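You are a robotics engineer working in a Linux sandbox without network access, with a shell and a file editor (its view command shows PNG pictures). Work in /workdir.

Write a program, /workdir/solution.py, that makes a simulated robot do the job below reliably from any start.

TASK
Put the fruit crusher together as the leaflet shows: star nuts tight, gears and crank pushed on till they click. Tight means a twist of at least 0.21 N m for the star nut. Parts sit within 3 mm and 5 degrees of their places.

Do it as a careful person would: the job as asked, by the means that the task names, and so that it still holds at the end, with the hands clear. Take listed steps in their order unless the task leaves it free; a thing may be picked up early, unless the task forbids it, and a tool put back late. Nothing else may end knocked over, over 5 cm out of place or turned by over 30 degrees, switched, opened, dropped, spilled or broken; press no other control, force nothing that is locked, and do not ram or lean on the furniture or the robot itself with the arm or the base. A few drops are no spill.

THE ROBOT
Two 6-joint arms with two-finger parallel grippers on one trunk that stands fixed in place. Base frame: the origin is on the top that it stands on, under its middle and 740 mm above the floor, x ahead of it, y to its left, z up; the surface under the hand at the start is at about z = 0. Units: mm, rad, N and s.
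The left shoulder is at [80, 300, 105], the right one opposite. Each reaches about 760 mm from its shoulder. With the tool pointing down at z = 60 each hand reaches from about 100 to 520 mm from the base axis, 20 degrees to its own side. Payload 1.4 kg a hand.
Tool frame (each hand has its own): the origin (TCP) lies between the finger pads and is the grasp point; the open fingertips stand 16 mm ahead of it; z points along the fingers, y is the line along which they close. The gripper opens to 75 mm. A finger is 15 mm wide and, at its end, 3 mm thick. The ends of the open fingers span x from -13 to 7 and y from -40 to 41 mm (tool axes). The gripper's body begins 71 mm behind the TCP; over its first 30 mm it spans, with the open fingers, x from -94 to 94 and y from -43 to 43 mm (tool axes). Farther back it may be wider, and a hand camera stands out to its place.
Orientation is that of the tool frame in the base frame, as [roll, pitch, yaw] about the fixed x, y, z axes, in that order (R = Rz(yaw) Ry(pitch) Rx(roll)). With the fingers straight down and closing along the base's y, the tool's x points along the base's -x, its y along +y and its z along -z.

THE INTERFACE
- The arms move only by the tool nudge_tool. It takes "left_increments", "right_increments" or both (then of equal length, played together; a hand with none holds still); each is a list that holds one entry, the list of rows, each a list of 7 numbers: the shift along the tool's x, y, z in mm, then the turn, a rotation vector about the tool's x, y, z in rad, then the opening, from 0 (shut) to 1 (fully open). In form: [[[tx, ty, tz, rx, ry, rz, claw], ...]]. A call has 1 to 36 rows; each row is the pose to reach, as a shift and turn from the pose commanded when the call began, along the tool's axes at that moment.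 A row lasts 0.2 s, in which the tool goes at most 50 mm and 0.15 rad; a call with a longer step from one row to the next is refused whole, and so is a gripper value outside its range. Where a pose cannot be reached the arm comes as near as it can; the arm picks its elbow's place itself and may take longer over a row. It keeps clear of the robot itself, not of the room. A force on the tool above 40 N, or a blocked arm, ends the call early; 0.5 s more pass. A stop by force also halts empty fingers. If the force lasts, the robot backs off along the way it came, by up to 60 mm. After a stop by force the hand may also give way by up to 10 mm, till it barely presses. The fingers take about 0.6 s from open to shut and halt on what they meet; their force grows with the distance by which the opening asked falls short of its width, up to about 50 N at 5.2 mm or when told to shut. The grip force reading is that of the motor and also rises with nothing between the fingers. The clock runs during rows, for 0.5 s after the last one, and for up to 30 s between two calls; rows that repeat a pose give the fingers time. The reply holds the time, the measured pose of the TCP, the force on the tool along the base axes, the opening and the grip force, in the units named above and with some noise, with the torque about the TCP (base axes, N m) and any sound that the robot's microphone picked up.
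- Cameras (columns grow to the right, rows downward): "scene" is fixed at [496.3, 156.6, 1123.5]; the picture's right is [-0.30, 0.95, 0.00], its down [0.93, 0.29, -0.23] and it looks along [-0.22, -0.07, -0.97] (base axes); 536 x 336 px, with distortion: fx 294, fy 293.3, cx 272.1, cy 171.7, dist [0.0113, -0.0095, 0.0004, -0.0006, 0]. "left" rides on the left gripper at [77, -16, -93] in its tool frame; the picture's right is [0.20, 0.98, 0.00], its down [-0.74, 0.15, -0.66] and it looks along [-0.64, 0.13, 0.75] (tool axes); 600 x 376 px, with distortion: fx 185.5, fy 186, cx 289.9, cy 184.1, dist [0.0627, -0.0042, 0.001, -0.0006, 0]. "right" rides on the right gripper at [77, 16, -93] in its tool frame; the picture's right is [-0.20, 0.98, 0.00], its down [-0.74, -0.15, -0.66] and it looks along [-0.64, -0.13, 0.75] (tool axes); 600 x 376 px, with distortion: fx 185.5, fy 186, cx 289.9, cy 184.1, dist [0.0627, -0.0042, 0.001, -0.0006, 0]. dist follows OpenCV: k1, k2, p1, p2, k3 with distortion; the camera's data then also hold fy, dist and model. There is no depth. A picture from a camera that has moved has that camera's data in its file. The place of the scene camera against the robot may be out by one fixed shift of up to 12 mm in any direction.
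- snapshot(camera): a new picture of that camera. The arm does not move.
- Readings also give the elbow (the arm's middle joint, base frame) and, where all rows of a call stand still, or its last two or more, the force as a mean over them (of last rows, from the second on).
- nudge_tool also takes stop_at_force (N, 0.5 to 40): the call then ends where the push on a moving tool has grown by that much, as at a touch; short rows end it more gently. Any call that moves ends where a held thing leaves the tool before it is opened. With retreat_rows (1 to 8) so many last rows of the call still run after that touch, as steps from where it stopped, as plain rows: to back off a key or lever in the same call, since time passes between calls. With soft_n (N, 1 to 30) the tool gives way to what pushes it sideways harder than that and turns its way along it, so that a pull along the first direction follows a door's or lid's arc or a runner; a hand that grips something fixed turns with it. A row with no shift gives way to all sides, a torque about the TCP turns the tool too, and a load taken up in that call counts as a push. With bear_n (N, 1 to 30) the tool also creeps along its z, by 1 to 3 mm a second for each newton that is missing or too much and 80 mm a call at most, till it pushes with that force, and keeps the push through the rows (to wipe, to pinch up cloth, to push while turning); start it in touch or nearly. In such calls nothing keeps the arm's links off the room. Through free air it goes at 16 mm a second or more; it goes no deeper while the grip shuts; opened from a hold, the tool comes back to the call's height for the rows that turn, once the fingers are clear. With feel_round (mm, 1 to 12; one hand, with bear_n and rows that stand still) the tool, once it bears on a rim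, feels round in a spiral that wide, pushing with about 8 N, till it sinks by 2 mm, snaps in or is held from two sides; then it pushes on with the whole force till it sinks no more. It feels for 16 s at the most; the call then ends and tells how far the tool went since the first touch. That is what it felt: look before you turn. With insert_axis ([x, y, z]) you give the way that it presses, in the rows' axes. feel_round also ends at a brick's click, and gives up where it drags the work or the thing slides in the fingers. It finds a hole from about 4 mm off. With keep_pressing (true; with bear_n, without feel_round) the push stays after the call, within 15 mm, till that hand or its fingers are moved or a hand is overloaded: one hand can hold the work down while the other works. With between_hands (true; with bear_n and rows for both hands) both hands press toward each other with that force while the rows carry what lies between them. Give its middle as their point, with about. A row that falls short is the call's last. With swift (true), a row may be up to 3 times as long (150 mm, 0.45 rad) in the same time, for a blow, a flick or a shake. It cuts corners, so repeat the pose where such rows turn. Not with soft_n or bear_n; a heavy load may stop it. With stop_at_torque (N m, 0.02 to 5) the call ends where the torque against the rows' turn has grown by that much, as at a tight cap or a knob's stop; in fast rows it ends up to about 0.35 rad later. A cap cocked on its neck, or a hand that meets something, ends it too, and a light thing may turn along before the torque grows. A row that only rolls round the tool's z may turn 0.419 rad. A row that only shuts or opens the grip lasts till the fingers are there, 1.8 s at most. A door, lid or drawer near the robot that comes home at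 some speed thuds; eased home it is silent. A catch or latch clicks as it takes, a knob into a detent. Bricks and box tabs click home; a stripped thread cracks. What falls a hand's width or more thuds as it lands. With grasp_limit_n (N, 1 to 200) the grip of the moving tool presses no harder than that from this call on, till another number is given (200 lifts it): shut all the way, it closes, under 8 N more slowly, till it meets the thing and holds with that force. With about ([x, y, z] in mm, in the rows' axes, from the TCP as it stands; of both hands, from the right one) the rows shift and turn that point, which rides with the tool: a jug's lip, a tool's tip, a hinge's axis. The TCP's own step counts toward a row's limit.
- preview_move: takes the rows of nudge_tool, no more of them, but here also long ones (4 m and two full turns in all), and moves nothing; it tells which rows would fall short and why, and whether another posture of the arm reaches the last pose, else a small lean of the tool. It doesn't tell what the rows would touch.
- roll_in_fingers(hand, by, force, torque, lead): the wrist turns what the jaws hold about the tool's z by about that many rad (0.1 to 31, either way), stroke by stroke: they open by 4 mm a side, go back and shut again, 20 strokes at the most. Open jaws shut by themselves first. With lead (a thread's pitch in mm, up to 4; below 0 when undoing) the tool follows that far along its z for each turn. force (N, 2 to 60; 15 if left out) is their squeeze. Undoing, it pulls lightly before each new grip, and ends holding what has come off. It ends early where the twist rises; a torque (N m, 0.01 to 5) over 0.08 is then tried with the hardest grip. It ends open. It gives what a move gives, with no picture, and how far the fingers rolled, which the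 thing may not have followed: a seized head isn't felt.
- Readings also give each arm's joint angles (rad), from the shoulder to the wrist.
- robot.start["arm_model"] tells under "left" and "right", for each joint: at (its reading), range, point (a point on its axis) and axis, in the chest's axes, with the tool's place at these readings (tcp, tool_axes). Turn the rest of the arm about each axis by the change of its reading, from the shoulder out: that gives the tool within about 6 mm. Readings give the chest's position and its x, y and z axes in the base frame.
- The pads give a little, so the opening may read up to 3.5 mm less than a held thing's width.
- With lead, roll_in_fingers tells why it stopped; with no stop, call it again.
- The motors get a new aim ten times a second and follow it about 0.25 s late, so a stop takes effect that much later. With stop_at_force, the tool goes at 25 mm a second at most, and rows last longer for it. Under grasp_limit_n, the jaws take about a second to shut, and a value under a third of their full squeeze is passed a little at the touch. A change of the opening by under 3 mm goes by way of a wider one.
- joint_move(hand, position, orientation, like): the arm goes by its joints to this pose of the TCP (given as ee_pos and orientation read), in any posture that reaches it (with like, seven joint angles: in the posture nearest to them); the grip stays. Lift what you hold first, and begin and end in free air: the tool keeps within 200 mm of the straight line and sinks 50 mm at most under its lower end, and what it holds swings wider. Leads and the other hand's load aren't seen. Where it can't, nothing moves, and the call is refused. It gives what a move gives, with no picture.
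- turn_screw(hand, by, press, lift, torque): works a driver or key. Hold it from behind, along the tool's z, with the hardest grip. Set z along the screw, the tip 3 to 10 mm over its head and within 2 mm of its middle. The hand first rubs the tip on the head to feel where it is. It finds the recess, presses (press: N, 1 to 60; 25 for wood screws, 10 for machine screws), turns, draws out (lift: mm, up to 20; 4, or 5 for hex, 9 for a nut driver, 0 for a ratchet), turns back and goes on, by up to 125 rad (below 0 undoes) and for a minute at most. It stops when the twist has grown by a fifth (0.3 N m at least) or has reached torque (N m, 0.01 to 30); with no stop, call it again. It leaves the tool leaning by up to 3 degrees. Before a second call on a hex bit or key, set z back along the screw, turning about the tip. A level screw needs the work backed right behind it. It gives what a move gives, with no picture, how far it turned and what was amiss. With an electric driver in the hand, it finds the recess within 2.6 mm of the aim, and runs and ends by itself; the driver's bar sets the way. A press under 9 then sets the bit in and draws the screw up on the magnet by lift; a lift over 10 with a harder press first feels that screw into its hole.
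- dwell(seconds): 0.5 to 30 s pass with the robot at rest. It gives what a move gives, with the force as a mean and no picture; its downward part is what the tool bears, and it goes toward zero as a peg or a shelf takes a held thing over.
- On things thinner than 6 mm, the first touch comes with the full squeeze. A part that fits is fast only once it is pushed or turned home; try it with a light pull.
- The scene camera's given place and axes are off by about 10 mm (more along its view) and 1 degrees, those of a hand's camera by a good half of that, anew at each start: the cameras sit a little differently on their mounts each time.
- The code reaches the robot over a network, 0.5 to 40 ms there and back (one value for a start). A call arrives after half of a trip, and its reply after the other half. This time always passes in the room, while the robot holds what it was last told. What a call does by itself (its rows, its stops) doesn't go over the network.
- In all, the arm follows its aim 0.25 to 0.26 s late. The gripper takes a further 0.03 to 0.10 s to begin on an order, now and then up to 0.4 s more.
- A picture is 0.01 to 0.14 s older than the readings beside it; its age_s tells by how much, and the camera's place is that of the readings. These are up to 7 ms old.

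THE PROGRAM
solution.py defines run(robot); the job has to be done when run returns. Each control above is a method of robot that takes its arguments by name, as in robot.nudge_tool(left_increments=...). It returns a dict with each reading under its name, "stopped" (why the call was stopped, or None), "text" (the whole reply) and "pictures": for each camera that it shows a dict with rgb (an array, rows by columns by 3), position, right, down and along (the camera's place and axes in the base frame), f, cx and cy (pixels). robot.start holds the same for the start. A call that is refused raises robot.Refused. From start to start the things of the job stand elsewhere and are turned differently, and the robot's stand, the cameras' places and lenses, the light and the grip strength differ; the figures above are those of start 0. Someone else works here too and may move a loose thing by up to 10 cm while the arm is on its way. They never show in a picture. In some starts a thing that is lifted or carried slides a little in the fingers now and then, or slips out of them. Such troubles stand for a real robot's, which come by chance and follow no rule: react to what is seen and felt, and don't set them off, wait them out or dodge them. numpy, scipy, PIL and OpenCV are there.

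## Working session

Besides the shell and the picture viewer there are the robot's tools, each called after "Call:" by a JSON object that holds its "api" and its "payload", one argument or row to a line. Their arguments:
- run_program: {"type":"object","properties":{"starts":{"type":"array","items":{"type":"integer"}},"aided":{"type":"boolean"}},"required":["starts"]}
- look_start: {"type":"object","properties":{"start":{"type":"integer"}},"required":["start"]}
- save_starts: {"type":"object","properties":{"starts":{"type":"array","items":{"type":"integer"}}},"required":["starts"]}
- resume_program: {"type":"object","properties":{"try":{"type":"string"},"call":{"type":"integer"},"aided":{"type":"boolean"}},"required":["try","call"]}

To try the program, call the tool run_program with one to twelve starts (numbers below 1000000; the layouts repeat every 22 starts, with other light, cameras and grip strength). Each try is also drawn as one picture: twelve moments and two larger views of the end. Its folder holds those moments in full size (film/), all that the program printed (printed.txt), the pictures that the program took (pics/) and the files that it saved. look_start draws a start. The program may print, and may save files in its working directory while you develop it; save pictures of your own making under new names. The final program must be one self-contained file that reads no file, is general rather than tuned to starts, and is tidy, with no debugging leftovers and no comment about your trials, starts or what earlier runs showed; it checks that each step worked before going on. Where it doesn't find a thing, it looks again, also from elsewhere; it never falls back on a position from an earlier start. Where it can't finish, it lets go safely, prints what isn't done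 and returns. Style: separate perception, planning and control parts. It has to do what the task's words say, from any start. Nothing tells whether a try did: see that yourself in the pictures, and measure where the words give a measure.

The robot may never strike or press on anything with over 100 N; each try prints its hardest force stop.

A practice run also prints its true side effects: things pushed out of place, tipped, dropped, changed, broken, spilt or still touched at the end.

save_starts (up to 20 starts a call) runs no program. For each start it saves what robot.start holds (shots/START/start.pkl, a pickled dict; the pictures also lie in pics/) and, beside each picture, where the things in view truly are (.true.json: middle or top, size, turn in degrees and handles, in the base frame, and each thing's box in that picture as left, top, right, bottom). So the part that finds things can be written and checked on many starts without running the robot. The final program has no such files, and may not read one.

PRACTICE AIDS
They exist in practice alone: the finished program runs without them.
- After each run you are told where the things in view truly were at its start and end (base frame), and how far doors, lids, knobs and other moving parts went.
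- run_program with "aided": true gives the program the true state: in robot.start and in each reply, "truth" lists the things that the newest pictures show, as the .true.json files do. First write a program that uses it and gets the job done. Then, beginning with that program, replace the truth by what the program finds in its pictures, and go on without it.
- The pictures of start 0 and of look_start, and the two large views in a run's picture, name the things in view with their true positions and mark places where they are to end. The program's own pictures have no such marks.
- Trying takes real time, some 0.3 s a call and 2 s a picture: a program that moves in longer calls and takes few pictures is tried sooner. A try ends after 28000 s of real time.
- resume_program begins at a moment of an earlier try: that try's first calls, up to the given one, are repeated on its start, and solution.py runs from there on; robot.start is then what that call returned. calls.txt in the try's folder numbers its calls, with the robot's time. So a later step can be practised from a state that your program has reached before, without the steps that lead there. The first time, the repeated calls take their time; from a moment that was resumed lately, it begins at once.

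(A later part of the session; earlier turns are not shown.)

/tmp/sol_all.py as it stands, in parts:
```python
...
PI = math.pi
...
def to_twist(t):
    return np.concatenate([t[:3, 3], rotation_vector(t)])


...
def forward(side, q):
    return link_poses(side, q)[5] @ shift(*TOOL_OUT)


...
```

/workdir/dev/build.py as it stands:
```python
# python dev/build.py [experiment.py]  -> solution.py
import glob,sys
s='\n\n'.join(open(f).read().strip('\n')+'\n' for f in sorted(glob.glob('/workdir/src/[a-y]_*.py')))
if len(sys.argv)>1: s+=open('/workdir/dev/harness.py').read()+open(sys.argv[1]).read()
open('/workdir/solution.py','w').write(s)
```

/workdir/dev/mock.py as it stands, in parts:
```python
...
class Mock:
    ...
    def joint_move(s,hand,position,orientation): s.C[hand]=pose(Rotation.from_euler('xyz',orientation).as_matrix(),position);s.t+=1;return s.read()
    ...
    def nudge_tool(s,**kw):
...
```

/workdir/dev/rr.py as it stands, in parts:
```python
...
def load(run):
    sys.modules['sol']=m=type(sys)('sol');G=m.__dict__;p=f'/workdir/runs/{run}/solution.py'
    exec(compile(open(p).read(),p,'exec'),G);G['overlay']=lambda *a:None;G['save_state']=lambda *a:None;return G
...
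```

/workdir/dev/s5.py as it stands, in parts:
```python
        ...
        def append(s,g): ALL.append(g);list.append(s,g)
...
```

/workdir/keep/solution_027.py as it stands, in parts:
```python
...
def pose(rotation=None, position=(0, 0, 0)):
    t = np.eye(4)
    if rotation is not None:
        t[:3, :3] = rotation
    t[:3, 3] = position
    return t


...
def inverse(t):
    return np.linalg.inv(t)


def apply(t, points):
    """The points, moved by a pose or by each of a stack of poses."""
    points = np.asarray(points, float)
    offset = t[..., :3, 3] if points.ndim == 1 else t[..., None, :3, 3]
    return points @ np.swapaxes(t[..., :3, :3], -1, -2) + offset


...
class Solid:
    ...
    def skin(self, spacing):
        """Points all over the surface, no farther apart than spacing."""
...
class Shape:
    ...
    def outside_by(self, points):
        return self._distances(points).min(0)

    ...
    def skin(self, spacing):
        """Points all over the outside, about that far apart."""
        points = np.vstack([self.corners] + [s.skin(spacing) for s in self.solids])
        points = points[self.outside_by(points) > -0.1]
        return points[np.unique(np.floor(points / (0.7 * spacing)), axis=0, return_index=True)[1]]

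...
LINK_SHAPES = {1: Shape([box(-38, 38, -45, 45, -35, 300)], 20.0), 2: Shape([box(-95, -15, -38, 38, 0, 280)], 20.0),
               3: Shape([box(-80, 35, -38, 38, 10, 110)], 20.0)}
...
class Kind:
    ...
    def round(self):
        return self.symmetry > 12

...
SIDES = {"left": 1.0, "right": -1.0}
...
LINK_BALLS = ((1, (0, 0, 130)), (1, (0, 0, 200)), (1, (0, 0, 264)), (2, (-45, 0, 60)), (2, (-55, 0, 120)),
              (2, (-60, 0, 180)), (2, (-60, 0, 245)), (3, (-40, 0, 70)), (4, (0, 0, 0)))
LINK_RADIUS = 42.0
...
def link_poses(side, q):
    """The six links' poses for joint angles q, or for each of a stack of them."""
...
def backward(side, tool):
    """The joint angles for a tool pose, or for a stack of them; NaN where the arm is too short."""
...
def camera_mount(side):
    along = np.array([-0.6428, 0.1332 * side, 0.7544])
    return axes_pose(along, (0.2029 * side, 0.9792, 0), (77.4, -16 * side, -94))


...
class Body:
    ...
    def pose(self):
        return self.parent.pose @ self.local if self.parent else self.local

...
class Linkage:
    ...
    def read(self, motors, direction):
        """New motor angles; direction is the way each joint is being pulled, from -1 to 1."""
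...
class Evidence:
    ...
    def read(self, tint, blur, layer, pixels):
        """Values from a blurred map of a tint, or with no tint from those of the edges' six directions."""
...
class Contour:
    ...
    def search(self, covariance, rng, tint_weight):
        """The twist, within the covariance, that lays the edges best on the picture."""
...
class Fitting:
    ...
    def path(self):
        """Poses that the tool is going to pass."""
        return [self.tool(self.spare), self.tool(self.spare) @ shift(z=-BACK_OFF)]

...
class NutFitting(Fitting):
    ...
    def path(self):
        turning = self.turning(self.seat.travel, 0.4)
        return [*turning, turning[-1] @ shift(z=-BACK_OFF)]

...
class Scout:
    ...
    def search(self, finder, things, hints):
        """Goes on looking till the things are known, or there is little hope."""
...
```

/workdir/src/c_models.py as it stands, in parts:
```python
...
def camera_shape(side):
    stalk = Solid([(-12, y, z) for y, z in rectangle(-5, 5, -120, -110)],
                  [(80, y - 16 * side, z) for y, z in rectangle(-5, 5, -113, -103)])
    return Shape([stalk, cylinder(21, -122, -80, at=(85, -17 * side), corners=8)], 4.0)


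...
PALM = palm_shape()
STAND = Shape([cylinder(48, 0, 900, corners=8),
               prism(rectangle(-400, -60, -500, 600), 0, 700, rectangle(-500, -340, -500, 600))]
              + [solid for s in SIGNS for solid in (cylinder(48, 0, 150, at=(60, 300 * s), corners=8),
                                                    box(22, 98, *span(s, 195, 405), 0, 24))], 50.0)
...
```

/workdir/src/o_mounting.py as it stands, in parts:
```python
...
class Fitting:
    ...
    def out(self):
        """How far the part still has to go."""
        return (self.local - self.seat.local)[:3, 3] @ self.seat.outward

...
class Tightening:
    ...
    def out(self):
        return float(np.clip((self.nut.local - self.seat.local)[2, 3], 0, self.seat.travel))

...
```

```bash
cd /workdir/src; grep -n "STAND" *.py; grep -n "STAND =" -B2 -A8 c_models.py; grep -n "LINK_SHAPES =" -B2 -A8 c_models.py; cat g_world.py; cat ../runs/027_start21/pics/327_right.json
```

```text
c_models.py:145:STAND = Shape([cylinder(48, 0, 900, corners=8),
j_finding.py:73:        covers = self.eyes.covers(picture) + [(STAND, inverse(picture.pose))]
k_space.py:37:        self.add([(STAND, np.eye(4)), (BLOCK, world.board.pose)] + self.other_arm)
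143-FINGERS = [Shape(finger_solids(s, 0), 1.6) for s in SIGNS]
144-PALM = palm_shape()
145:STAND = Shape([cylinder(48, 0, 900, corners=8),
146-               prism(rectangle(-400, -60, -500, 600), 0, 700, rectangle(-500, -340, -500, 600))]
147-              + [solid for s in SIGNS for solid in (cylinder(48, 0, 150, at=(60, 300 * s), corners=8),
148-                                                    box(22, 98, *span(s, 195, 405), 0, 24))], 50.0)
149-BARREL = Shape([cylinder(19.8, -46.5, 46.5)], 9.0)
150-BLOCK = Shape([box(92, 118, 337, 363, 0, 14)], 3.0)
151-LINK_SHAPES = {1: Shape([box(-38, 38, -45, 45, -35, 300)], 20.0), 2: Shape([box(-95, -15, -38, 38, 0, 280)], 20.0),
152-               3: Shape([box(-80, 35, -38, 38, 10, 110)], 20.0)}
153-
149-BARREL = Shape([cylinder(19.8, -46.5, 46.5)], 9.0)
150-BLOCK = Shape([box(92, 118, 337, 363, 0, 14)], 3.0)
151:LINK_SHAPES = {1: Shape([box(-38, 38, -45, 45, -35, 300)], 20.0), 2: Shape([box(-95, -15, -38, 38, 0, 280)], 20.0),
152-               3: Shape([box(-80, 35, -38, 38, 10, 110)], 20.0)}
153-
154-
# ======================================================================
# The world as the robot believes it to be
# ======================================================================

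WORK_AREA = ((80, 560), (-620, 700))


def about_middle(shape, room_pose, covariance):
    """The covariance of a shape's twist, from one in the room's axes about its middle."""
    a = adjoint(shift(*shape.middle) @ pose(room_pose[:3, :3].T))
    return a @ covariance @ a.T


class Thing(Body):
    def __init__(self, belief, kind):
        super().__init__(belief, None, np.eye(4), np.zeros((6, 6)))
        self.kind, self.shape, self.known, self.was_known = kind, kind.shape, False, False
        self.newly_lost, self.votes = False, 0.0

    @property
    def middle(self):
        return apply(self.pose, self.shape.middle)

    def put(self, parent, room_pose, covariance):
        """The covariance is given in the room's axes."""
        super().put(parent, room_pose, about_middle(self.shape, room_pose, covariance))
        self.known = self.was_known = True

    def forget(self):
        """The thing's pose is kept only as the place where it was last seen."""
        self.put(None, self.pose, np.zeros((6, 6)))
        self.known, self.newly_lost, self.votes = False, True, 0.0

    def overlaps(self, other):
        if norm(self.middle - other.middle) > self.shape.radius + other.shape.radius:
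            return False
        small, large = sorted((self, other), key=lambda thing: thing.shape.radius)
        points = apply(inverse(large.pose) @ small.pose, small.shape.skin(small.shape.radius / 8))
        return large.shape.outside_by(points).min() < -2.5 or norm(self.middle - other.middle) < small.shape.radius / 2

    def about_middle(self, covariance):
        """The covariance of the thing's twist, from one in the room's axes."""
        return about_middle(self.shape, self.pose, covariance)

    def about_parent(self, covariance):
        """The covariance of the thing's twist, from one in its parent's axes."""
        a = adjoint(inverse(self.local))
        return a @ covariance @ a.T


class Hand(Linkage):
    """An arm with its gripper."""

    def __init__(self, belief, chest, name):
        super().__init__(belief, chest, SIDES[name])
        self.name, self.camera_shape = name, camera_shape(SIDES[name])
        self.gap, self.held, self.grip, self.gripped_gap = FULL_GAP, None, None, 0.0

    def fingers(self, tool, gap):
        return [(finger, tool @ shift(y=sign * gap / 2)) for finger, sign in zip(FINGERS, SIGNS)]

    @property
    def parked(self):
        return sweep(self.motors, PARKED) <= 60

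    @property
    def has_lost_part(self):
        return bool(self.held) and self.gap < 0.4 * self.gripped_gap

    def grip_slack(self, millimetres, degrees):
        """The covariance of a shift of the held part between the pads, which leave it play mostly along themselves."""
        across = degrees * (0.1 if self.held.kind.small and self.grip.mounts else 0.4)
        spin = spread(0, (0, 0, degrees * (self.held.kind in (NUT, CRANK))))
        return self.held.about_parent(spread(millimetres * np.array([1, 0.2, 1]), (across, degrees, across))) + spin

    def bodies(self, motors=None):
        """The shapes of the whole arm, each with its pose, as it stands or at other joint angles."""
        motors = self.motors if motors is None else motors
        tool, links = self.tool_at(motors), self.links_at(motors)
        return (self.fingers(tool, self.gap) + [(PALM, tool), (self.camera_shape, tool)]
                + [(shape, links[k]) for k, shape in LINK_SHAPES.items()])


class World:
    def __init__(self):
        self.belief = Belief()
        chest = Body(self.belief, None, shift(z=105) @ rot_y(-1 * DEG), spread((5, 4, 3.5), (0.6, 1.0, 1.8)))
        self.hands = [Hand(self.belief, chest, name) for name in SIDES]
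        self.things = []
        self.board, self.frame = self.add(BOARD), self.add(FRAME)
        self.board.local = shift(330, 0, BOARD_TOP)

    def add(self, kind):
        self.things.append(Thing(self.belief, kind))
        return self.things[-1]

    @property
    def unseen_height(self):
        """How high the things may stand whose places are not known."""
        return max((BOARD_TOP + thing.kind.height for thing in self.things if not thing.known), default=0.0)

    def bodies(self, but=None):
        """The shapes of the known things on the board, each with its pose."""
        return [(thing.shape, thing.pose) for thing in self.things if thing.known and thing not in (but, self.board)]

    @property
    def mounted_hopper(self):
        return next((thing for thing in self.things if thing.kind is HOPPER and thing.parent is self.frame), None)

    def other(self, hand):
        return self.hands[hand is self.hands[0]]

    def holder(self, thing):
        return next((hand for hand in self.hands if hand.held is thing), None)

    def beyond_board(self, point):
        """How far a point lies beyond the board's nearest edge, and the way out over that edge."""
        local = apply(inverse(self.board.pose), point)[:2]
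        beyond = np.abs(local) - self.board.shape.high[:2]
        return beyond.max(), self.board.pose[:3, beyond.argmax()] * np.sign(local[beyond.argmax()])

    def straddles_edge(self, thing):
        beyond = [self.beyond_board(corner)[0] for corner in apply(thing.pose, thing.shape.corners)]
        return min(beyond) < -1 and max(beyond) > 1

    def ground(self, point):
        return BOARD_TOP if not self.board.known or self.beyond_board(point)[0] < 0 else 0.0

    def has_room(self, thing):
        """Whether a thing stays out of the known ones."""
        others = [other for other in self.things if other.known and other is not self.board]
        return not any(thing.overlaps(other) for other in others if self.frame.known or other.parent is not self.frame)
{"position": [116.2, 53.1, 59.5], "right": [-0.9771, -0.0656, 0.2024], "down": [0.189, 0.1688, 0.9674], "along": [-0.0975, 0.9834, -0.1526], "f": 185.5, "cx": 289.9, "cy": 184.1, "fy": 186.0, "dist": [0.0627, -0.0042, 0.001, -0.0006, 0], "model": "radial", "age_s": 0.021}
```

```bash
cd /workdir/dev; cat mk.py xmock.py | head -220; ls
```

```text
# mock with its own log:  mk.py N  (prints the plans)
import sys,os,subprocess
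n=sys.argv[1];src=open('/workdir/dev/mock.py').read().replace("'/tmp/mock'",f"'/tmp/mock{n}'");exec(src)
for l in open('log.txt'):
    if any(k in l for k in ('==','SETBACK','GAVE','NUDGE')) or 'strokes' in l and os.environ.get('S'): print(n,' '.join(l.split())[:190])
def main(robot):
    J = JOB[0] = Job(robot); truth_start(J, robot.start['truth']); J.run()
run = guarded(main)
a1.py
al.py
b1.py
b2.py
b3.py
b4.py
build.py
c1.py
c2.py
c3.py
cache.py
ck.py
crops.py
e1.py
e2.py
e3.py
e4.py
e5.py
ed.py
ex1.py
ex2.py
ex3.py
ex4.py
f1.py
f2.py
f3.py
f4.py
f5.py
f6.py
f7.py
fr.py
fr2.py
g1.py
g2.py
g3.py
g4.py
g5.py
g6.py
g7.py
h1.py
harness.py
kin.py
leaf.py
lg.sh
load.py
log.txt
mk.py
mock.py
mock0.py
mont.py
n1.py
nutfit.py
nuts.py
o21.png
old_solids.py
ov.py
p1.py
p10.py
p11.py
p12.py
p2.py
p3.py
p4.py
p5.py
p6.py
p7.py
p8.py
p9.py
par.sh
q.py
q1.py
q2.py
q3.py
q4.py
r1.py
r2.py
replay.py
rp.py
rr.py
s1.py
s2.py
s3.py
s4.py
s5.py
s6.py
s7.py
sheet.py
st.py
survey_lib.py
sv.py
t1.py
t2.py
t3.py
t4.py
t5.py
t6.py
t7.py
t8.py
tf.py
tri.py
v.py
vis0.py
w1.py
w2.py
w3.py
w4.py
w5.py
w6.py
w7.py
w8.py
worlds.py
wv.py
x1.py
x2.py
x3.py
x4.py
x5.py
xb.py
xfull.py
xmock.py
xsurvey.py
xsweep.py
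z.py
```

```bash
cd /workdir/dev; export OMP_NUM_THREADS=1 OPENBLAS_NUM_THREADS=1; sed -n 280,312p ../runs/027_start21/calls.txt | tr '\n' ';'; cat > k21.py <<'EOF'
import sys,json,glob,numpy as np
sys.path.insert(0,'/workdir')
exec(open('/workdir/keep/solution_027.py').read())
np.set_printoptions(precision=2,suppress=True,linewidth=200)
run_=sys.argv[1]; name=sys.argv[2]; side=SIDES[name]
for n in sys.argv[3:]:
    j=json.load(open(f'/workdir/runs/{run_}/pics/{n}_{name}.json'))
    C=pose(np.array([j['right'],j['down'],j['along']]).T,j['position'])
    T=C@inverse(camera_mount(side)); q=backward(side,T); L=link_poses(side,q)
    balls=np.array([apply(L[l],m) for l,m in LINK_BALLS])
    palm=apply(T,PALM.skin(10)); cam=apply(T,camera_shape(side).skin(10))
    print(n,'tcp',T[:3,3],'z',T[:3,2],'q',q)
    print('   balls-stand',STAND.outside_by(balls)-LINK_RADIUS,'palm-stand',STAND.outside_by(palm).min().round(1),'cam-stand',STAND.outside_by(cam).min().round(1),'lowest',palm[:,2].min().round(1),cam[:,2].min().round(1))
    print('   wrist',balls[-3:].round().tolist())
EOF
python k21.py 027_start21 right 325 327 356 383 411; grep -n "def palm_shape" -A14 ../src/c_models.py; grep -n "def camera_shape" -A14 ../src/c_models.py
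```

```text
280 551.1 s nudge_tool;281 555.1 s nudge_tool;282 556.1 s nudge_tool;283 556.8 s nudge_tool;284 558.0 s nudge_tool;285 559.7 s nudge_tool;286 559.7 s snapshot;287 568.2 s nudge_tool;288 571.9 s nudge_tool;289 571.9 s snapshot;290 574.5 s nudge_tool;291 574.6 s snapshot;292 575.6 s nudge_tool;293 576.4 s nudge_tool;294 577.1 s nudge_tool;295 577.9 s nudge_tool;296 578.6 s nudge_tool;297 579.4 s nudge_tool;298 580.3 s nudge_tool;299 581.9 s nudge_tool;300 585.4 s joint_move;301 587.3 s nudge_tool;302 587.3 s snapshot;303 590.3 s nudge_tool;304 590.3 s snapshot;305 591.3 s nudge_tool;306 592.1 s nudge_tool;307 592.8 s nudge_tool;308 593.6 s nudge_tool;309 594.3 s nudge_tool;310 595.0 s nudge_tool;311 596.2 s nudge_tool;312 597.7 s nudge_tool;325 tcp [111.17 160.41  60.87] z [-0.19  0.64 -0.75] q [ 1.38  0.35  1.79  0.33  1.26 -0.29]
   balls-stand [ 35.32 101.18 120.97  58.73  34.96  24.49  45.6   87.06  71.04] palm-stand 61.9 cam-stand 57.3 lowest 92.8 50.7
   wrist [[127.0, 42.0, 272.0], [142.0, 115.0, 242.0], [136.0, 87.0, 214.0]]
327 tcp [103.8  173.5   38.76] z [-0.2   0.63 -0.75] q [ 1.39  0.42  1.77  0.28  1.26 -0.27]
   balls-stand [ 31.55  95.39 103.9   40.71  26.69  19.08  47.43  87.62  71.98] palm-stand 46.6 cam-stand 56.2 lowest 70.5 29.7
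   wrist [[123.0, 56.0, 251.0], [136.0, 130.0, 220.0], [131.0, 101.0, 192.0]]
356 tcp [104.5  173.74  46.26] z [-0.16  0.53 -0.83] q [ 1.42  0.49  1.58  0.53  1.33 -0.28]
   balls-stand [27.42 89.03 87.91 30.28 16.71 25.21 54.88 73.92 74.62] palm-stand 32.7 cam-stand 56.7 lowest 83.7 55.1
   wrist [[120.0, 84.0, 272.0], [131.0, 154.0, 233.0], [126.0, 122.0, 209.0]]
383 tcp [108.83 175.39  53.72] z [-0.2   0.73 -0.65] q [ 1.37  0.34  1.91  0.09  1.22 -0.24]
   balls-stand [ 35.46 101.4  121.99  59.85  36.98  27.45  41.05  84.74  70.8 ] palm-stand 59.2 cam-stand 58.2 lowest 79.7 26.4
   wrist [[127.0, 30.0, 247.0], [143.0, 107.0, 227.0], [138.0, 83.0, 196.0]]
411 tcp [105.81 174.83  57.18] z [-0.16  0.53 -0.83] q [ 1.41  0.49  1.55  0.57  1.33 -0.27]
   balls-stand [27.92 89.8  89.74 31.45 17.87 25.65 56.07 74.1  76.03] palm-stand 32.5 cam-stand 57.2 lowest 94.4 65.7
   wrist [[121.0, 85.0, 283.0], [132.0, 154.0, 244.0], [127.0, 122.0, 220.0]]
126:def palm_shape():
127-    """A block, with a rounded bar at the root of the fingers on either side."""
128-    solids = [box(-94, 6, -46, 46, -100, -71), box(-76, 6, -40, 40, -71, -66),
129-              cylinder(34, -170, -100, at=(-44, 0), corners=8)]
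130-    for middle in (-83, -5):
131-        cuts = [[(middle + x, y, z - 68) for x, z in circle(radius, 8)] for y, radius in ((-39, 9), (-26, 20), (26, 20), (39, 9))]
132-        solids += [Solid(a, b) for a, b in zip(cuts, cuts[1:])]
133-    return Shape(solids, 5.0)
134-
135-
136-def camera_shape(side):
137-    stalk = Solid([(-12, y, z) for y, z in rectangle(-5, 5, -120, -110)],
138-                  [(80, y - 16 * side, z) for y, z in rectangle(-5, 5, -113, -103)])
139-    return Shape([stalk, cylinder(21, -122, -80, at=(85, -17 * side), corners=8)], 4.0)
140-
136:def camera_shape(side):
137-    stalk = Solid([(-12, y, z) for y, z in rectangle(-5, 5, -120, -110)],
138-                  [(80, y - 16 * side, z) for y, z in rectangle(-5, 5, -113, -103)])
139-    return Shape([stalk, cylinder(21, -122, -80, at=(85, -17 * side), corners=8)], 4.0)
140-
141-
142-FULL_GAP, SHUT = 75.0, 3.0
143-FINGERS = [Shape(finger_solids(s, 0), 1.6) for s in SIGNS]
144-PALM = palm_shape()
145-STAND = Shape([cylinder(48, 0, 900, corners=8),
146-               prism(rectangle(-400, -60, -500, 600), 0, 700, rectangle(-500, -340, -500, 600))]
147-              + [solid for s in SIGNS for solid in (cylinder(48, 0, 150, at=(60, 300 * s), corners=8),
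148-                                                    box(22, 98, *span(s, 195, 405), 0, 24))], 50.0)
149-BARREL = Shape([cylinder(19.8, -46.5, 46.5)], 9.0)
150-BLOCK = Shape([box(92, 118, 337, 363, 0, 14)], 3.0)
```

```bash
cd /workdir/dev; cat mock.py; sed -n 1,170p ../src/f_belief.py | sed -n 85,165p
```

```text
# crash test: perfect arms, perception bypassed.  python dev/mock.py 13
import sys,pickle,json,os,numpy as np
G={'__name__':'sol'};sys.modules['sol']=type(sys)('sol');G=sys.modules['sol'].__dict__
exec(compile(open('/workdir/solution.py').read(),'/workdir/solution.py','exec'),G);globals().update({k:v for k,v in G.items() if not k.startswith('__')})
WORLD=[None];_init=World.__init__
def init(s): _init(s);WORLD[0]=s
World.__init__=init
G['fit_shape']=lambda picture,shape,expected,*a,**k: Sighting(expected,np.diag([10,10,10,1e4,1e4,1e4.__float__()]),np.zeros(6),.8,.8,.8,200.)
G['overlay']=lambda *a:None
for v in G.values():
    if isinstance(v,Kind): v.weight=0
class Mock:
    class Refused(Exception): pass
    def __init__(s,n):
        s.start=pickle.load(open(f'/workdir/shots/{n}/start.pkl','rb'));s.start['truth']=json.load(open(f'/workdir/shots/{n}/pics/000_scene.true.json'))['things']
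        s.C={h:pose(Rotation.from_euler('xyz',s.start[h+'_orientation']).as_matrix(),s.start[h+'_ee_pos']) for h in SIDES};s.t=0;s.q={h:backward(SIDES[h],s.C[h]) for h in SIDES};s.gap={h:75. for h in SIDES};s.op={h:1. for h in SIDES}
    def sync(s,J):
        WORLD[0]=J.world
        for hand,arm in J.handler.arms.items(): h=hand.name;s.C[h]=forward(hand.side,arm.aim);s.q[h]=hand.motors.copy();s.gap[h]=hand.gap;s.op[h]=arm.opening
    def read(s):
        r={k:v for k,v in s.start.items() if k!='pictures'};r.update(stopped=None,text='clock',clock=s.t)
        for h in SIDES:
            r[h+'_ee_pos']=forward(SIDES[h],s.q[h])[:3,3].tolist();r[h+'_joint angles']=np.insert(s.q[h],2,0).tolist();r[h+'_finger_gap']=s.gap[h]
        return r
    def joint_move(s,hand,position,orientation): s.C[hand]=pose(Rotation.from_euler('xyz',orientation).as_matrix(),position);s.t+=1;return s.read()
    def dwell(s,seconds): s.t+=seconds;return s.read()
    def snapshot(s,camera): return {'pictures':{camera:s.start['pictures'][camera]},'text':'taken','stopped':None,'truth':s.start['truth']}
    def nudge_tool(s,**kw):
        for h in SIDES:
            if h+'_increments' not in kw: continue
            rows=kw[h+'_increments'][0];assert len(rows)<=36;P=np.eye(4)
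            for r in rows:
                D=from_twist(np.array(r[:6]));d,a=difference(P,D);k=3 if kw.get('swift') else 1;assert d<=50*k and a<=.15*k and 0<=r[6]<=1,'step';P=D
                q=backward(SIDES[h],s.C[h]@D);assert ((q>JOINT_LOW)&(q<JOINT_HIGH)).all(),('reach',q)
                s.q[h]=np.clip(s.q[h],q-OWN_DROOP-FRICTION_LAG,q-OWN_DROOP+FRICTION_LAG)
            s.C[h]=s.C[h]@P;s.t+=.2*len(rows)+.5
            if r[6]>0: s.gap[h]=75*r[6]+(2.2 if kw.get('swift') else 0)
            elif s.op[h]>0:
                hand=[x for x in WORLD[0].hands if x.name==h][0];T=hand.tool.pose
                c=[(difference(T,t.pose@S@g.tool),g.width) for t in WORLD[0].things if t.known and t.kind.grips and norm(t.middle-T[:3,3])<130 for S in t.kind.symmetries for g in t.kind.grips]
                s.gap[h]=max(min(c,key=lambda x:x[0][0]+50*x[0][1])[1]-.8,0) if c else 0
            s.op[h]=r[6]
        return s.read()
for c in (ClickFitting,NutFitting):
    def mk(f):
        def g(s):
            f(s)
            if isinstance(s,ClickFitting): s.push(0,0,3);s.handler.sounds.append('snap')
            return True
        return g
    c.bring_home=mk(c.bring_home)
_rel=DishFitting.release
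def rel(s): _rel(s);s.part.local=s.part.local@shift(2.5,-3,0)
DishFitting.release=rel
Tightening.twist=property(lambda s: .6 if s.out==0 else .1)
os.makedirs('/tmp/mock',exist_ok=True);os.chdir('/tmp/mock')
for n in sys.argv[1:]: G['run'](Mock(int(n)))
        shared = jacobian @ self.belief.covariance
        twin = Body(self.belief, None, self.pose, shared @ jacobian.T)
        self.belief.covariance[twin.index, :-6], self.belief.covariance[:-6, twin.index] = shared, shared.T
        return twin

    def put(self, parent, room_pose, covariance):
        """Forgets the earlier pose."""
        self.parent, self.local = parent, inverse(parent.pose) @ room_pose if parent else room_pose
        self.belief.loosen(self, covariance, keep=0.0)


class Linkage:
    """Where an arm truly is, from the angles that its motors read."""

    SAG = np.array([0, 0.9, 1.0, 6.5, 22, 0]) * 1e-3
    PLAY = np.array([2.8, 0.5, 0.4, 0.4, 1.0, 1.3]) * 1e-3
    WOBBLE = np.array([1.5, 1.2, 1.2, 2.0, 2.0, 2.0]) * 1e-3

    def __init__(self, belief, chest, side):
        self.belief, self.side = belief, side
        self.foot = Body(belief, chest, inverse(chest.local) @ shift(*arm_foot(side)), spread(1.2, 0.15))
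        self.offsets = Offsets(belief, np.array([14, 14, 14, 55, 28, 38]) * 1e-3)
        self.wobble = Offsets(belief, self.WOBBLE)
        self.motors, self.bend = None, np.zeros(6)
        self.tool = Body(belief, self, shift(0.5, 0, 1.5), spread(0.8, 0.15))
        self.camera = Body(belief, self.tool, camera_mount(side), spread((4, 4, 6.5), 0.5))

    def read(self, motors, direction):
        """New motor angles; direction is the way each joint is being pulled, from -1 to 1."""
        if self.motors is not None:
            travel = np.abs(motors - self.motors).max()
            keep = math.exp(-travel / 0.5) * (0.95 if travel > 0.003 else 1.0)
            self.wobble.values = self.wobble.values * keep
            self.belief.loosen(self.wobble, np.diag(self.WOBBLE ** 2) * (1 - keep ** 2), keep)
        self.motors = motors
        self.bend = self.SAG * gravity_torques(self.side, motors) - self.PLAY * direction

    @property
    def errors(self):
        return self.offsets.values + self.wobble.values + self.bend

    @property
    def base(self):
        return self.foot.pose @ shift(*-arm_foot(self.side))

    @property
    def pose(self):
        return self.base @ forward(self.side, self.motors + self.errors)

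    def jacobian(self):
        jacobian = self.foot.jacobian()
        screws = adjoint(self.base) @ joint_screws(self.side, self.motors + self.errors)
        jacobian[:, self.offsets.index] += screws
        jacobian[:, self.wobble.index] += screws
        return jacobian

    def room(self, motors):
        """How far the joints are from the ends of their useful ranges, both as they are read and truly."""
        return np.minimum(joint_room(motors), joint_room(motors + self.errors) + 0.02)

    def eased(self, tool):
        """The tool's pose, leaned about the TCP by as much as the wrist needs to reach it."""
        for _ in range(4):
            motors = self.motors_for(tool)
            excess = motors[3] + max(self.errors[3] - 0.02, 0) - JOINT_HIGH[3] + 0.03
            if excess > 0:
                tool = turned(tool, -1.3 * excess * self.links_at(motors)[3][:3, 1], tool[:3, 3])
        return tool

    def links_at(self, motors):
        base = self.base
        return [base @ link for link in link_poses(self.side, motors + self.errors)]

    def tool_at(self, motors):
        return self.base @ forward(self.side, motors + self.errors) @ self.tool.local

    def motors_for(self, tool):
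        return backward(self.side, inverse(self.base) @ tool @ inverse(self.tool.local)) - self.errors
```

```bash
cd /workdir/dev; cat > xprobe.py <<'EOF'
def main(robot):
    def show(r): print(' | '.join(l for l in r['text'].split('\n') if not l.startswith(('left', 'chest')))[:900])
    show(robot.start)
    show(robot.preview_move(right_increments=[[[0,0,5,0,0,0,.5],[0,0,10,0,0,0,.5]]]))
    show(robot.nudge_tool(right_increments=[[[0,0,2,0,0,0,.55],[0,0,2,0,0,0,.55]]]))
    show(robot.nudge_tool(right_increments=[[[0,0,-20,0,0,0,.55],[0,0,-30,0,0,0,.55]]]))
    show(robot.preview_move(right_increments=[[[0,0,k,0,0,0,.5] for k in range(5,50,5)]]))
def run(robot): main(robot)
EOF
python build.py xprobe.py
```

```text
(no output)
```

Call:
{"api": "resume_program", "payload": {
  "try": "027_start21",
  "call": 297,
  "aided": false
}}

```text
start 21: the program ran to its end; ended at 581 s after 4 calls; force stops 0; side effects: none; picture: runs/028_start21/film.png
truly, at the start (base frame, mm): pulp dish middle [200.0, -351.0, 30.0], turned 117.0 degrees; bearing middle [446.0, -17.0, 29.0], turned -166.0 degrees; bearing middle [472.0, -178.0, 29.0], turned 30.0 degrees; bearing middle [143.0, -87.0, 17.0], turned -78.0 degrees; bearing middle [338.0, -424.0, 29.0], turned -161.0 degrees; long-shafted roller middle [214.0, 159.0, 32.0], turned 0.0 degrees; short-shafted roller middle [299.0, 149.0, 32.0], turned 0.0 degrees; hopper middle [442.0, -443.0, 46.0], turned 176.0 degrees; white gear middle [471.0, 311.0, 22.0], turned 104.0 degrees; black gear middle [504.0, -118.0, 18.0], turned 75.0 degrees; crank middle [507.0, 139.0, 26.0], turned -92.0 degrees; star nut middle [116.0, 178.0, 12.0], turned -120.0 degrees; star nut middle [197.0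, 410.0, 12.0], turned -136.0 degrees; crusher frame middle [290.0, -40.0, 70.0], turned 90.0 degrees; crusher board middle [330.0, -30.0, 13.0], turned 90.0 degrees; pink straining cloth middle [399.0, 679.0, 13.0], its own corners [[316.0, 798.0, 1.0], [301.0, 579.0, 2.0], [470.0, 553.0, 2.0], [475.0, 787.0, 1.0]], 37% lying open
truly, at the end (base frame, mm): pulp dish middle [289.0, -40.0, 38.0], turned -89.0 degrees; bearing middle [268.0, 16.0, 99.0], turned 90.0 degrees; long-shafted roller middle [313.0, -21.0, 95.0], turned -180.0 degrees; short-shafted roller middle [268.0, -30.0, 95.0], turned 0.0 degrees; hopper middle [291.0, -41.0, 151.0], turned -90.0 degrees; white gear middle [471.0, 311.0, 22.0], turned 104.0 degrees; black gear middle [505.0, -118.0, 18.0], turned 75.0 degrees; crank middle [507.0, 139.0, 26.0], turned -92.0 degrees; star nut middle [116.0, 178.0, 12.0], turned -120.0 degrees; star nut middle [197.0, 410.0, 12.0], turned -136.0 degrees; crusher frame middle [290.0, -40.0, 70.0], turned 90.0 degrees; crusher board middle [330.0, -30.0, 13.0], turned 90.0 degrees; fruit crusher leaflet middle [-184.0, -35.0, 233.0], turned 88.0 degrees; pink straining cloth middle [399.0, 679.0, 13.0], its own corners [[316.0, 798.0, 1.0], [301.0, 579.0, 2.0], [470.0, 553.0, 2.0], [475.0, 787.0, 1.0]], 37% lying open
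clock: 579.4 | right_ee_pos: [103.7, 174.0, 37.4] | right_orientation: [3.049, 0.716, -1.41] | right_wrist_force: [-1.4, -4.1, -0.2] | right_ft_torque: [-0.03, 0.04, 0.02] | right_finger_gap: 45.7 | right_grip_force: 0.2 | right_joint angles: [1.395, 0.428, 0.0, 1.773, 0.278, 1.264, -0.265] | right_elbow: [83.1, -173.0, 345.0] | right joints allow a turn about the tool's z of: [0.0, -1.047]
right hand would fall short: row 1, 2 (row 1: the arm would meet the robot's body; short by 5.0 mm and 0.0 rad; no clear posture reaches the last pose from here; it does with the tool turned by [-0.07, 0.384, 0.349] rad about the base axes)
clock: 580.3 | right_ee_pos: [104.5, 176.3, 38.4] | right_orientation: [3.051, 0.724, -1.412] | right_wrist_force: [-0.2, -2.7, 0.0] | right_ft_torque: [-0.04, -0.02, 0.08] | right_finger_gap: 41.8 | right_grip_force: 0.1 | right_joint angles: [1.396, 0.428, 0.0, 1.773, 0.269, 1.265, -0.26] | right_elbow: [83.1, -173.0, 345.0] | right joints allow a turn about the tool's z of: [0.0, -1.047]
clock: 581.3 | right_ee_pos: [106.6, 164.2, 59.0] | right_orientation: [3.056, 0.73, -1.416] | right_wrist_force: [0.0, 6.1, -0.8] | right_ft_torque: [0.05, -0.03, -0.09] | right_finger_gap: 41.8 | right_grip_force: 0.0 | right_joint angles: [1.386, 0.356, 0.0, 1.792, 0.318, 1.264, -0.265] | right_elbow: [80.0, -189.7, 352.9] | right joints allow a turn about the tool's z of: [2.443, -1.745]
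right hand would fall short: row 7, 8, 9 (row 7: the arm would meet the robot's body; short by 7.0 mm and 0.0 rad; no clear posture reaches the last pose from here)
```

```bash
cd /workdir/dev; cat > xprobe.py <<'EOF'
def main(robot):
    rng = np.random.default_rng(0); out = []
    robot.nudge_tool(right_increments=[[[0,0,-20,0,0,0,.55],[0,0,-40,0,0,0,.55]]])
    def put(name, q):
        T = forward(SIDES[name], q)
        return robot.joint_move(hand=name, position=T[:3, 3].tolist(), orientation=Rotation.from_matrix(T[:3, :3]).as_euler('xyz').tolist())
    def feats(side, q):
        L = link_poses(side, q); T = forward(side, q)
        balls = np.array([apply(L[l], m) for l, m in LINK_BALLS])
        pts = apply(T, np.vstack([PALM.corners, camera_shape(side).corners, [[0, 0, 16]]]))
        return min((STAND.outside_by(balls[1:]) - LINK_RADIUS).min(), STAND.outside_by(pts).min()), pts[:, 2].min()
    for name, home, n in (('right', np.array([1.0, 0.1, 1.5, 0.9, PI / 2, 0]), 330),):
        side = SIDES[name]
        for _ in range(2):
            try: r = put(name, home)
            except robot.Refused as e: print('refused', e); robot.nudge_tool(right_increments=[[[0,0,-30,0,0,0,.55],[0,0,-60,0,0,0,.55]]])
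        C = forward(side, home); print(r['text'][:600])
        while len(out) < n:
            q = rng.uniform([0.3, -0.6, 0.6, -1.0, 0.6, -2], [1.9, 1.3, 2.75, 1.53, 2.5, 2])
            c, low = feats(side, q)
            if not (-12 < c < 55 and 5 < low < 220): continue
            rows = [list(to_twist(inverse(C) @ forward(side, home + s * (q - home)))) + [.55] for s in np.linspace(0, 1, 9)[1:]]
            try: t = robot.preview_move(right_increments=[rows])['text']
            except robot.Refused as e: t = 'REFUSED ' + str(e)
            out.append((name, home, q, c, t))
    pickle.dump(out, open('probe.pkl', 'wb'))
    for o in out[:8]: print(round(o[3]), o[4][:200])
def run(robot): main(robot)
EOF
python build.py xprobe.py
```

```text
(no output)
```

Call:
{"api": "resume_program", "payload": {
  "try": "027_start21",
  "call": 297,
  "aided": false
}}

```text
start 21: the program ran to its end; ended at 597 s after 333 calls; force stops 0; side effects: crusher hopper is still touched; picture: runs/029_start21/film.png
truly, at the start (base frame, mm): pulp dish middle [200.0, -351.0, 30.0], turned 117.0 degrees; bearing middle [446.0, -17.0, 29.0], turned -166.0 degrees; bearing middle [472.0, -178.0, 29.0], turned 30.0 degrees; bearing middle [143.0, -87.0, 17.0], turned -78.0 degrees; bearing middle [338.0, -424.0, 29.0], turned -161.0 degrees; long-shafted roller middle [214.0, 159.0, 32.0], turned 0.0 degrees; short-shafted roller middle [299.0, 149.0, 32.0], turned 0.0 degrees; hopper middle [442.0, -443.0, 46.0], turned 176.0 degrees; white gear middle [471.0, 311.0, 22.0], turned 104.0 degrees; black gear middle [504.0, -118.0, 18.0], turned 75.0 degrees; crank middle [507.0, 139.0, 26.0], turned -92.0 degrees; star nut middle [116.0, 178.0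, 12.0], turned -120.0 degrees; star nut middle [197.0, 410.0, 12.0], turned -136.0 degrees; crusher frame middle [290.0, -40.0, 70.0], turned 90.0 degrees; crusher board middle [330.0, -30.0, 13.0], turned 90.0 degrees; pink straining cloth middle [399.0, 679.0, 13.0], its own corners [[316.0, 798.0, 1.0], [301.0, 579.0, 2.0], [470.0, 553.0, 2.0], [475.0, 787.0, 1.0]], 37% lying open
truly, at the end (base frame, mm): pulp dish middle [289.0, -40.0, 38.0], turned -89.0 degrees; bearing middle [312.0, 16.0, 99.0], turned 90.0 degrees; long-shafted roller middle [313.0, -21.0, 95.0], turned -180.0 degrees; short-shafted roller middle [268.0, -30.0, 95.0], turned 0.0 degrees; hopper middle [291.0, -41.0, 151.0], turned -90.0 degrees; white gear middle [471.0, 311.0, 22.0], turned 104.0 degrees; black gear middle [505.0, -118.0, 18.0], turned 75.0 degrees; crank middle [507.0, 139.0, 26.0], turned -92.0 degrees; star nut middle [116.0, 178.0, 12.0], turned -120.0 degrees; star nut middle [197.0, 410.0, 12.0], turned -136.0 degrees; crusher frame middle [290.0, -40.0, 70.0], turned 90.0 degrees; crusher board middle [330.0, -30.0, 13.0], turned 90.0 degrees; pink straining cloth middle [399.0, 679.0, 13.0], its own corners [[316.0, 798.0, 1.0], [301.0, 579.0, 2.0], [470.0, 553.0, 2.0], [475.0, 787.0, 1.0]], 37% lying open
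clock: 582.0
left_ee_pos: [276.6, 419.9, 255.1]
left_orientation: [3.136, 0.55, -2.642]
left_wrist_force: [0.2, 0.4, -1.4]
left_ft_torque: [-0.01, -0.12, -0.04]
left_finger_gap: 2.9
left_grip_force: 0.0
left_joint angles: [-0.503, -0.305, 0.0, 1.593, 1.304, 1.574, -0.003]
left_elbow: [8.0, 271.1, 356.8]
right_ee_pos: [278.7, 44.3, 206.8]
right_orientation: [3.131, 0.679, -2.133]
right_wrist_force: [-1.8, -1.0, -2.3]
right_ft_torque: [0.12, -0.04, 0.12]
right_finger_gap: 41.8
right_grip_force: 0.1
right_joint angles: [0.998, 0.094, 0.0, 1.503, 0.866, 1.553, -0.007]
right_elbow: [84.0, -262.1, 3
26 every row is in reach
-4 every row is in reach
41 every row is in reach
21 right hand would fall short: row 8 (row 8: the arm would meet the other arm; short by 9.0 mm and 0.017 rad; no clear posture reaches the last pose from here)
19 every row is in reach
-3 right hand would fall short: row 7, 8 (row 7: the arm would meet the robot's body; short by 22.0 mm and 0.14 rad; no clear posture reaches the last pose from here; it does with the tool turned by [0.1
22 every row is in reach
-4 right hand would fall short: row 8 (row 8: the arm would meet the other arm; short by 12.0 mm and 0.035 rad; no clear posture reaches the last pose from here; it does with the tool turned by [0.419, 0
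```

```bash
cd /workdir/dev; export OMP_NUM_THREADS=1 OPENBLAS_NUM_THREADS=1; cat > k22.py <<'EOF'
import sys,pickle,re,numpy as np,collections
exec(open('/workdir/keep/solution_027.py').read())
np.set_printoptions(precision=0,suppress=True,linewidth=200)
D=pickle.load(open('/workdir/runs/029_start21/probe.pkl','rb'))
print(collections.Counter(re.sub(r'[-\d.]+','',re.search(r'\(row \d+: ([^;]*)',t).group(1)) if 'short' in t else t[:30] for *_,t in D))
rows=[]
for name,home,q,c,t in D:
    m=re.search(r'\(row (\d+): ([^;]*); short by ([\d.]+) mm',t)
    k=int(m.group(1)) if m else 9
    why='' if not m else 'body' if 'body' in m.group(2) else 'arm' if 'other' in m.group(2) else 'x'
    for r in range(1,min(k,8)+1):
        rows.append((home+r/8*(q-home), why if r==k else '', float(m.group(3)) if r==k else 0))
LQ=np.array([-0.503,-0.305,1.593,1.304,1.574,0]);LL=link_poses(1,LQ)
def feat(q):
    L=link_poses(-1,q);T=forward(-1,q)
    balls=np.array([apply(L[l],m) for l,m in LINK_BALLS])
    hand=apply(T,np.vstack([PALM.skin(15),[[0,0,16],[0,0,-30]]]));cam=apply(T,camera_shape(-1).skin(15))
    pole=lambda p:np.hypot(p[:,0],p[:,1])-48
    oth=lambda p:np.min([s.outside_by(apply(inverse(LL[k]),p)) for k,s in LINK_SHAPES.items()]+[np.hypot(np.maximum(np.hypot(p[:,0]-60,p[:,1]-300)-48,0),np.maximum(p[:,2]-150,0))],0)
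    return np.r_[pole(balls)-42,pole(hand).min(),pole(cam).min()],np.r_[(oth(balls)-42).min(),oth(hand).min(),oth(cam).min()],STAND.outside_by(np.vstack([hand,cam])).min()
F=[(feat(q),w,s,q) for q,w,s in rows]
print('BODY'); 
for (a,b,c),w,s,q in sorted([f for f in F if f[1]=='body'],key=lambda f:-f[0][0].min())[:22]: print(a,b,round(c),s)
print('OK');
for (a,b,c),w,s,q in sorted([f for f in F if f[1]==''],key=lambda f:f[0][0].min())[:14]: print(a,b,round(c),s)
print('ARM')
for (a,b,c),w,s,q in sorted([f for f in F if f[1]=='arm'],key=lambda f:-f[0][1].min())[:16]: print(a,b,round(c),s)
print('OK');
for (a,b,c),w,s,q in sorted([f for f in F if f[1]==''],key=lambda f:f[0][1].min())[:8]: print(a,b,round(c),s)
print(feat(np.array([1.395,0.428,1.773,0.278,1.264,-0.265])))
pickle.dump(rows,open('/tmp/rows.pkl','wb'))
EOF
python k22.py
```

```text
Counter({'every row is in reach': 252, "the arm would meet the robot's body": 53, 'the arm would meet the other arm': 25})
BODY
[209. 209. 209. 201. 206. 216. 231. 229. 216. 223. 264.] [437. 448. 498.] 6 9.0
[224. 234. 244. 218. 208. 210. 223. 231. 218. 197. 203.] [433. 434. 429.] 23 5.0
[220. 227. 233. 206. 197. 197. 207. 211. 201. 217. 258.] [427. 447. 488.] 6 47.0
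[199. 195. 193. 195. 205. 218. 236. 229. 215. 172. 218.] [411. 381. 455.] 15 7.0
[221. 230. 239. 197. 176. 165. 165. 170. 164. 173. 227.] [374. 398. 458.] -10 24.0
[211. 214. 217. 181. 166. 160. 164. 166. 161. 169. 224.] [370. 391. 456.] 8 3.0
[224. 233. 242. 216. 208. 209. 220. 226. 215. 224. 140.] [434. 458. 376.] 7 10.0
[206. 209. 211. 164. 140. 128. 126. 125. 126. 132. 140.] [329. 354. 367.] 20 30.0
[236. 256. 274. 218. 178. 147. 127. 124. 133. 141. 177.] [348. 374. 393.] 15 4.0
[227. 239. 252. 221. 208. 205. 212. 214. 207. 141. 120.] [435. 367. 343.] -4 23.0
[230. 247. 262. 201. 163. 132. 109. 105. 120. 116. 200.] [333. 350. 435.] 13 35.0
[228. 243. 257. 204. 172. 149. 137. 136. 140. 125.  98.] [354. 361. 323.] 22 26.0
[194. 190. 187. 138. 115. 100.  93.  93. 101. 108. 186.] [303. 336. 416.] 24 17.0
[214. 221. 228. 175. 147. 127. 116. 115. 124.  83. 150.] [336. 317. 371.] 21 50.0
[245. 271. 294. 227. 178. 134.  95.  81. 104.  82. 174.] [313. 319. 410.] 7 29.0
[179. 169. 160. 113.  93.  82.  79.  81.  87. 102. 165.] [276. 331. 399.] 6 33.0
[263. 299. 332. 260. 207. 157. 108.  79. 113. 122. 186.] [316. 357. 422.] 18 6.0
[265. 302. 337. 265. 212. 162. 113.  77. 108. 106. 178.] [314. 343. 413.] 30 4.0
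[257. 289. 319. 250. 194. 143.  92.  75. 106. 102. 161.] [311. 339. 375.] -7 37.0
[216. 226. 235. 172. 131.  99.  75.  72.  87.  90.  75.] [293. 327. 291.] 6 35.0
[178. 167. 157. 119. 106. 101. 103. 102. 101.  66. 123.] [287. 290. 356.] 15 19.0
[236. 254. 272. 223. 192. 171. 161. 163. 160.  65. 162.] [374. 301. 395.] -1 8.0
OK
[239. 262. 284. 225. 167. 109.  49. -10.  13. -40.  60.] [222. 186. 281.] -39 0
[229. 247. 263. 194. 137.  82.  29.  -6.  19. -35.  65.] [221. 196. 300.] -34 0
[226. 241. 256. 188. 130.  75.  22. -12.  10. -35.  62.] [211. 199. 298.] -34 0
[220. 233. 244. 179. 125.  75.  32.  14.  23. -33.  53.] [216. 183. 287.] -32 0
[221. 235. 248. 173. 118.  67.  14. -31.   6.   1.  83.] [206. 231. 319.] 1 0
[222. 235. 248. 182. 123.  67.  12. -19.   6. -31.  47.] [206. 196. 281.] -29 0
[216. 227. 236. 163. 108.  56.   6. -31.  -5. -13.  73.] [196. 215. 306.] -14 0
[224. 239. 252. 192. 137.  86.  40.  15.  18. -31.  14.] [211. 154. 245.] -29 0
[248. 277. 302. 244. 184. 125.  61.  -8.  22. -30.  48.] [229. 198. 280.] -29 0
[228. 246. 262. 194. 135.  79.  23. -16.  10. -30.  66.] [212. 203. 290.] -28 0
[205. 210. 215. 141.  86.  35. -13. -29.   3.   0.  69.] [204. 234. 302.] 0 0
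[219. 230. 241. 182. 128.  78.  36.  18.  20. -27.  46.] [207. 157. 258.] -26 0
[224. 239. 253. 187. 128.  70.  11. -26.   5. -12.  60.] [206. 213. 296.] -11 0
[218. 230. 241. 168. 114.  63.  15. -24. -11. -22.  65.] [190. 175. 277.] -20 0
ARM
[117.  83.  65.  65.  88. 126. 175. 244. 225. 230. 148.] [65. 11. 19.] 11 11.0
[147. 121.  98.  45.  23.  13.  15.  51.  51.  57. 118.] [131.   3.  94.] 3 35.0
[148. 123. 100.  42.  13.   9.  33.  94.  80.  82. 144.] [78.  3. 67.] 2 49.0
[133. 100.  73.  36.  19.  33.  73. 137. 115. 103.  58.] [59. -3. 90.] 53 23.0
[103.  67.  52.  66.  98. 141. 192. 263. 241. 249. 173.] [36. -4. -3.] -4 12.0
[122.  84.  52.  15.  -3.  15.  61. 131. 119. 138. 134.] [27. -8. 44.] 58 9.0
[113.  73.  44.  27.  42.  78. 129. 199. 179. 192. 137.] [20. -9. 19.] 16 9.0
[147. 121.  98.  36.  -3. -10.  21.  84.  81. 109. 137.] [57. -9. 33.] 35 10.0
[100.  51.  14.  -6.  14.  48.  89. 149. 157. 188. 236.] [-5. -9. 48.] -1 10.0
[118.  79.  48.  19.  28.  58. 100. 169. 162. 183. 196.] [ 29. -13.  23.] 0 16.0
[124.  88.  57.  26.  13.  31.  74. 139. 116. 116.  49.] [ 46. -14.  81.] 47 23.0
[ 98.  52.  22.  16.  44.  88. 142. 217. 199. 215. 232.] [ -6. -14.  24.] -6 27.0
[114.  72.  40.  11.  19.  44.  79. 134. 142. 170. 237.] [ 40. -14.  63.] -3 7.0
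[142. 114.  88.  35.  10.  17.  52. 116.  96. 108.  84.] [ 60. -15.  51.] -15 35.0
[153. 130. 110.  53.  16.   7.  33.  95.  83.  91.  97.] [ 75. -20.  90.] 49 18.0
[153. 130. 110.  54.  25.  21.  45. 103.  96. 125. 181.] [ 90.  48. -21.] 70 8.0
OK
[116.  77.  47.  23.  30.  63. 112. 183. 170. 188. 171.] [ 23.   6. -21.] 18 0
[ 99.  52.  17.   3.  28.  72. 126. 198. 193. 222. 265.] [-20. -10.  35.] 13 0
[ 96.  49.  19.  15.  44.  89. 145. 208. 178. 190. 144.] [-16.  18.  87.] 23 0
[100.  52.  16.  -5.  10.  52. 108. 183. 166. 186. 244.] [-15.   1.  56.] 45 0
[119.  81.  51.  23.  25.  54. 103. 171. 164. 186. 186.] [ 30.  13. -15.] 31 0
[102.  56.  22.   7.  30.  72. 126. 192. 194. 224. 286.] [-14.   3.   5.] 17 0
[ 93.  47.  22.  30.  61. 101. 146. 203. 213. 244. 307.] [-7.  4. 28.] 19 0
[142. 114.  91.  58.  54.  72. 107. 166. 161. 186. 214.] [99. 59. -6.] 29 0
(array([149., 123., 101.,  47.,  25.,  24.,  46.,  99.,  76.,  77.,  56.]), array([ 98.,  44., 148.]), np.float32(10.789825))
```

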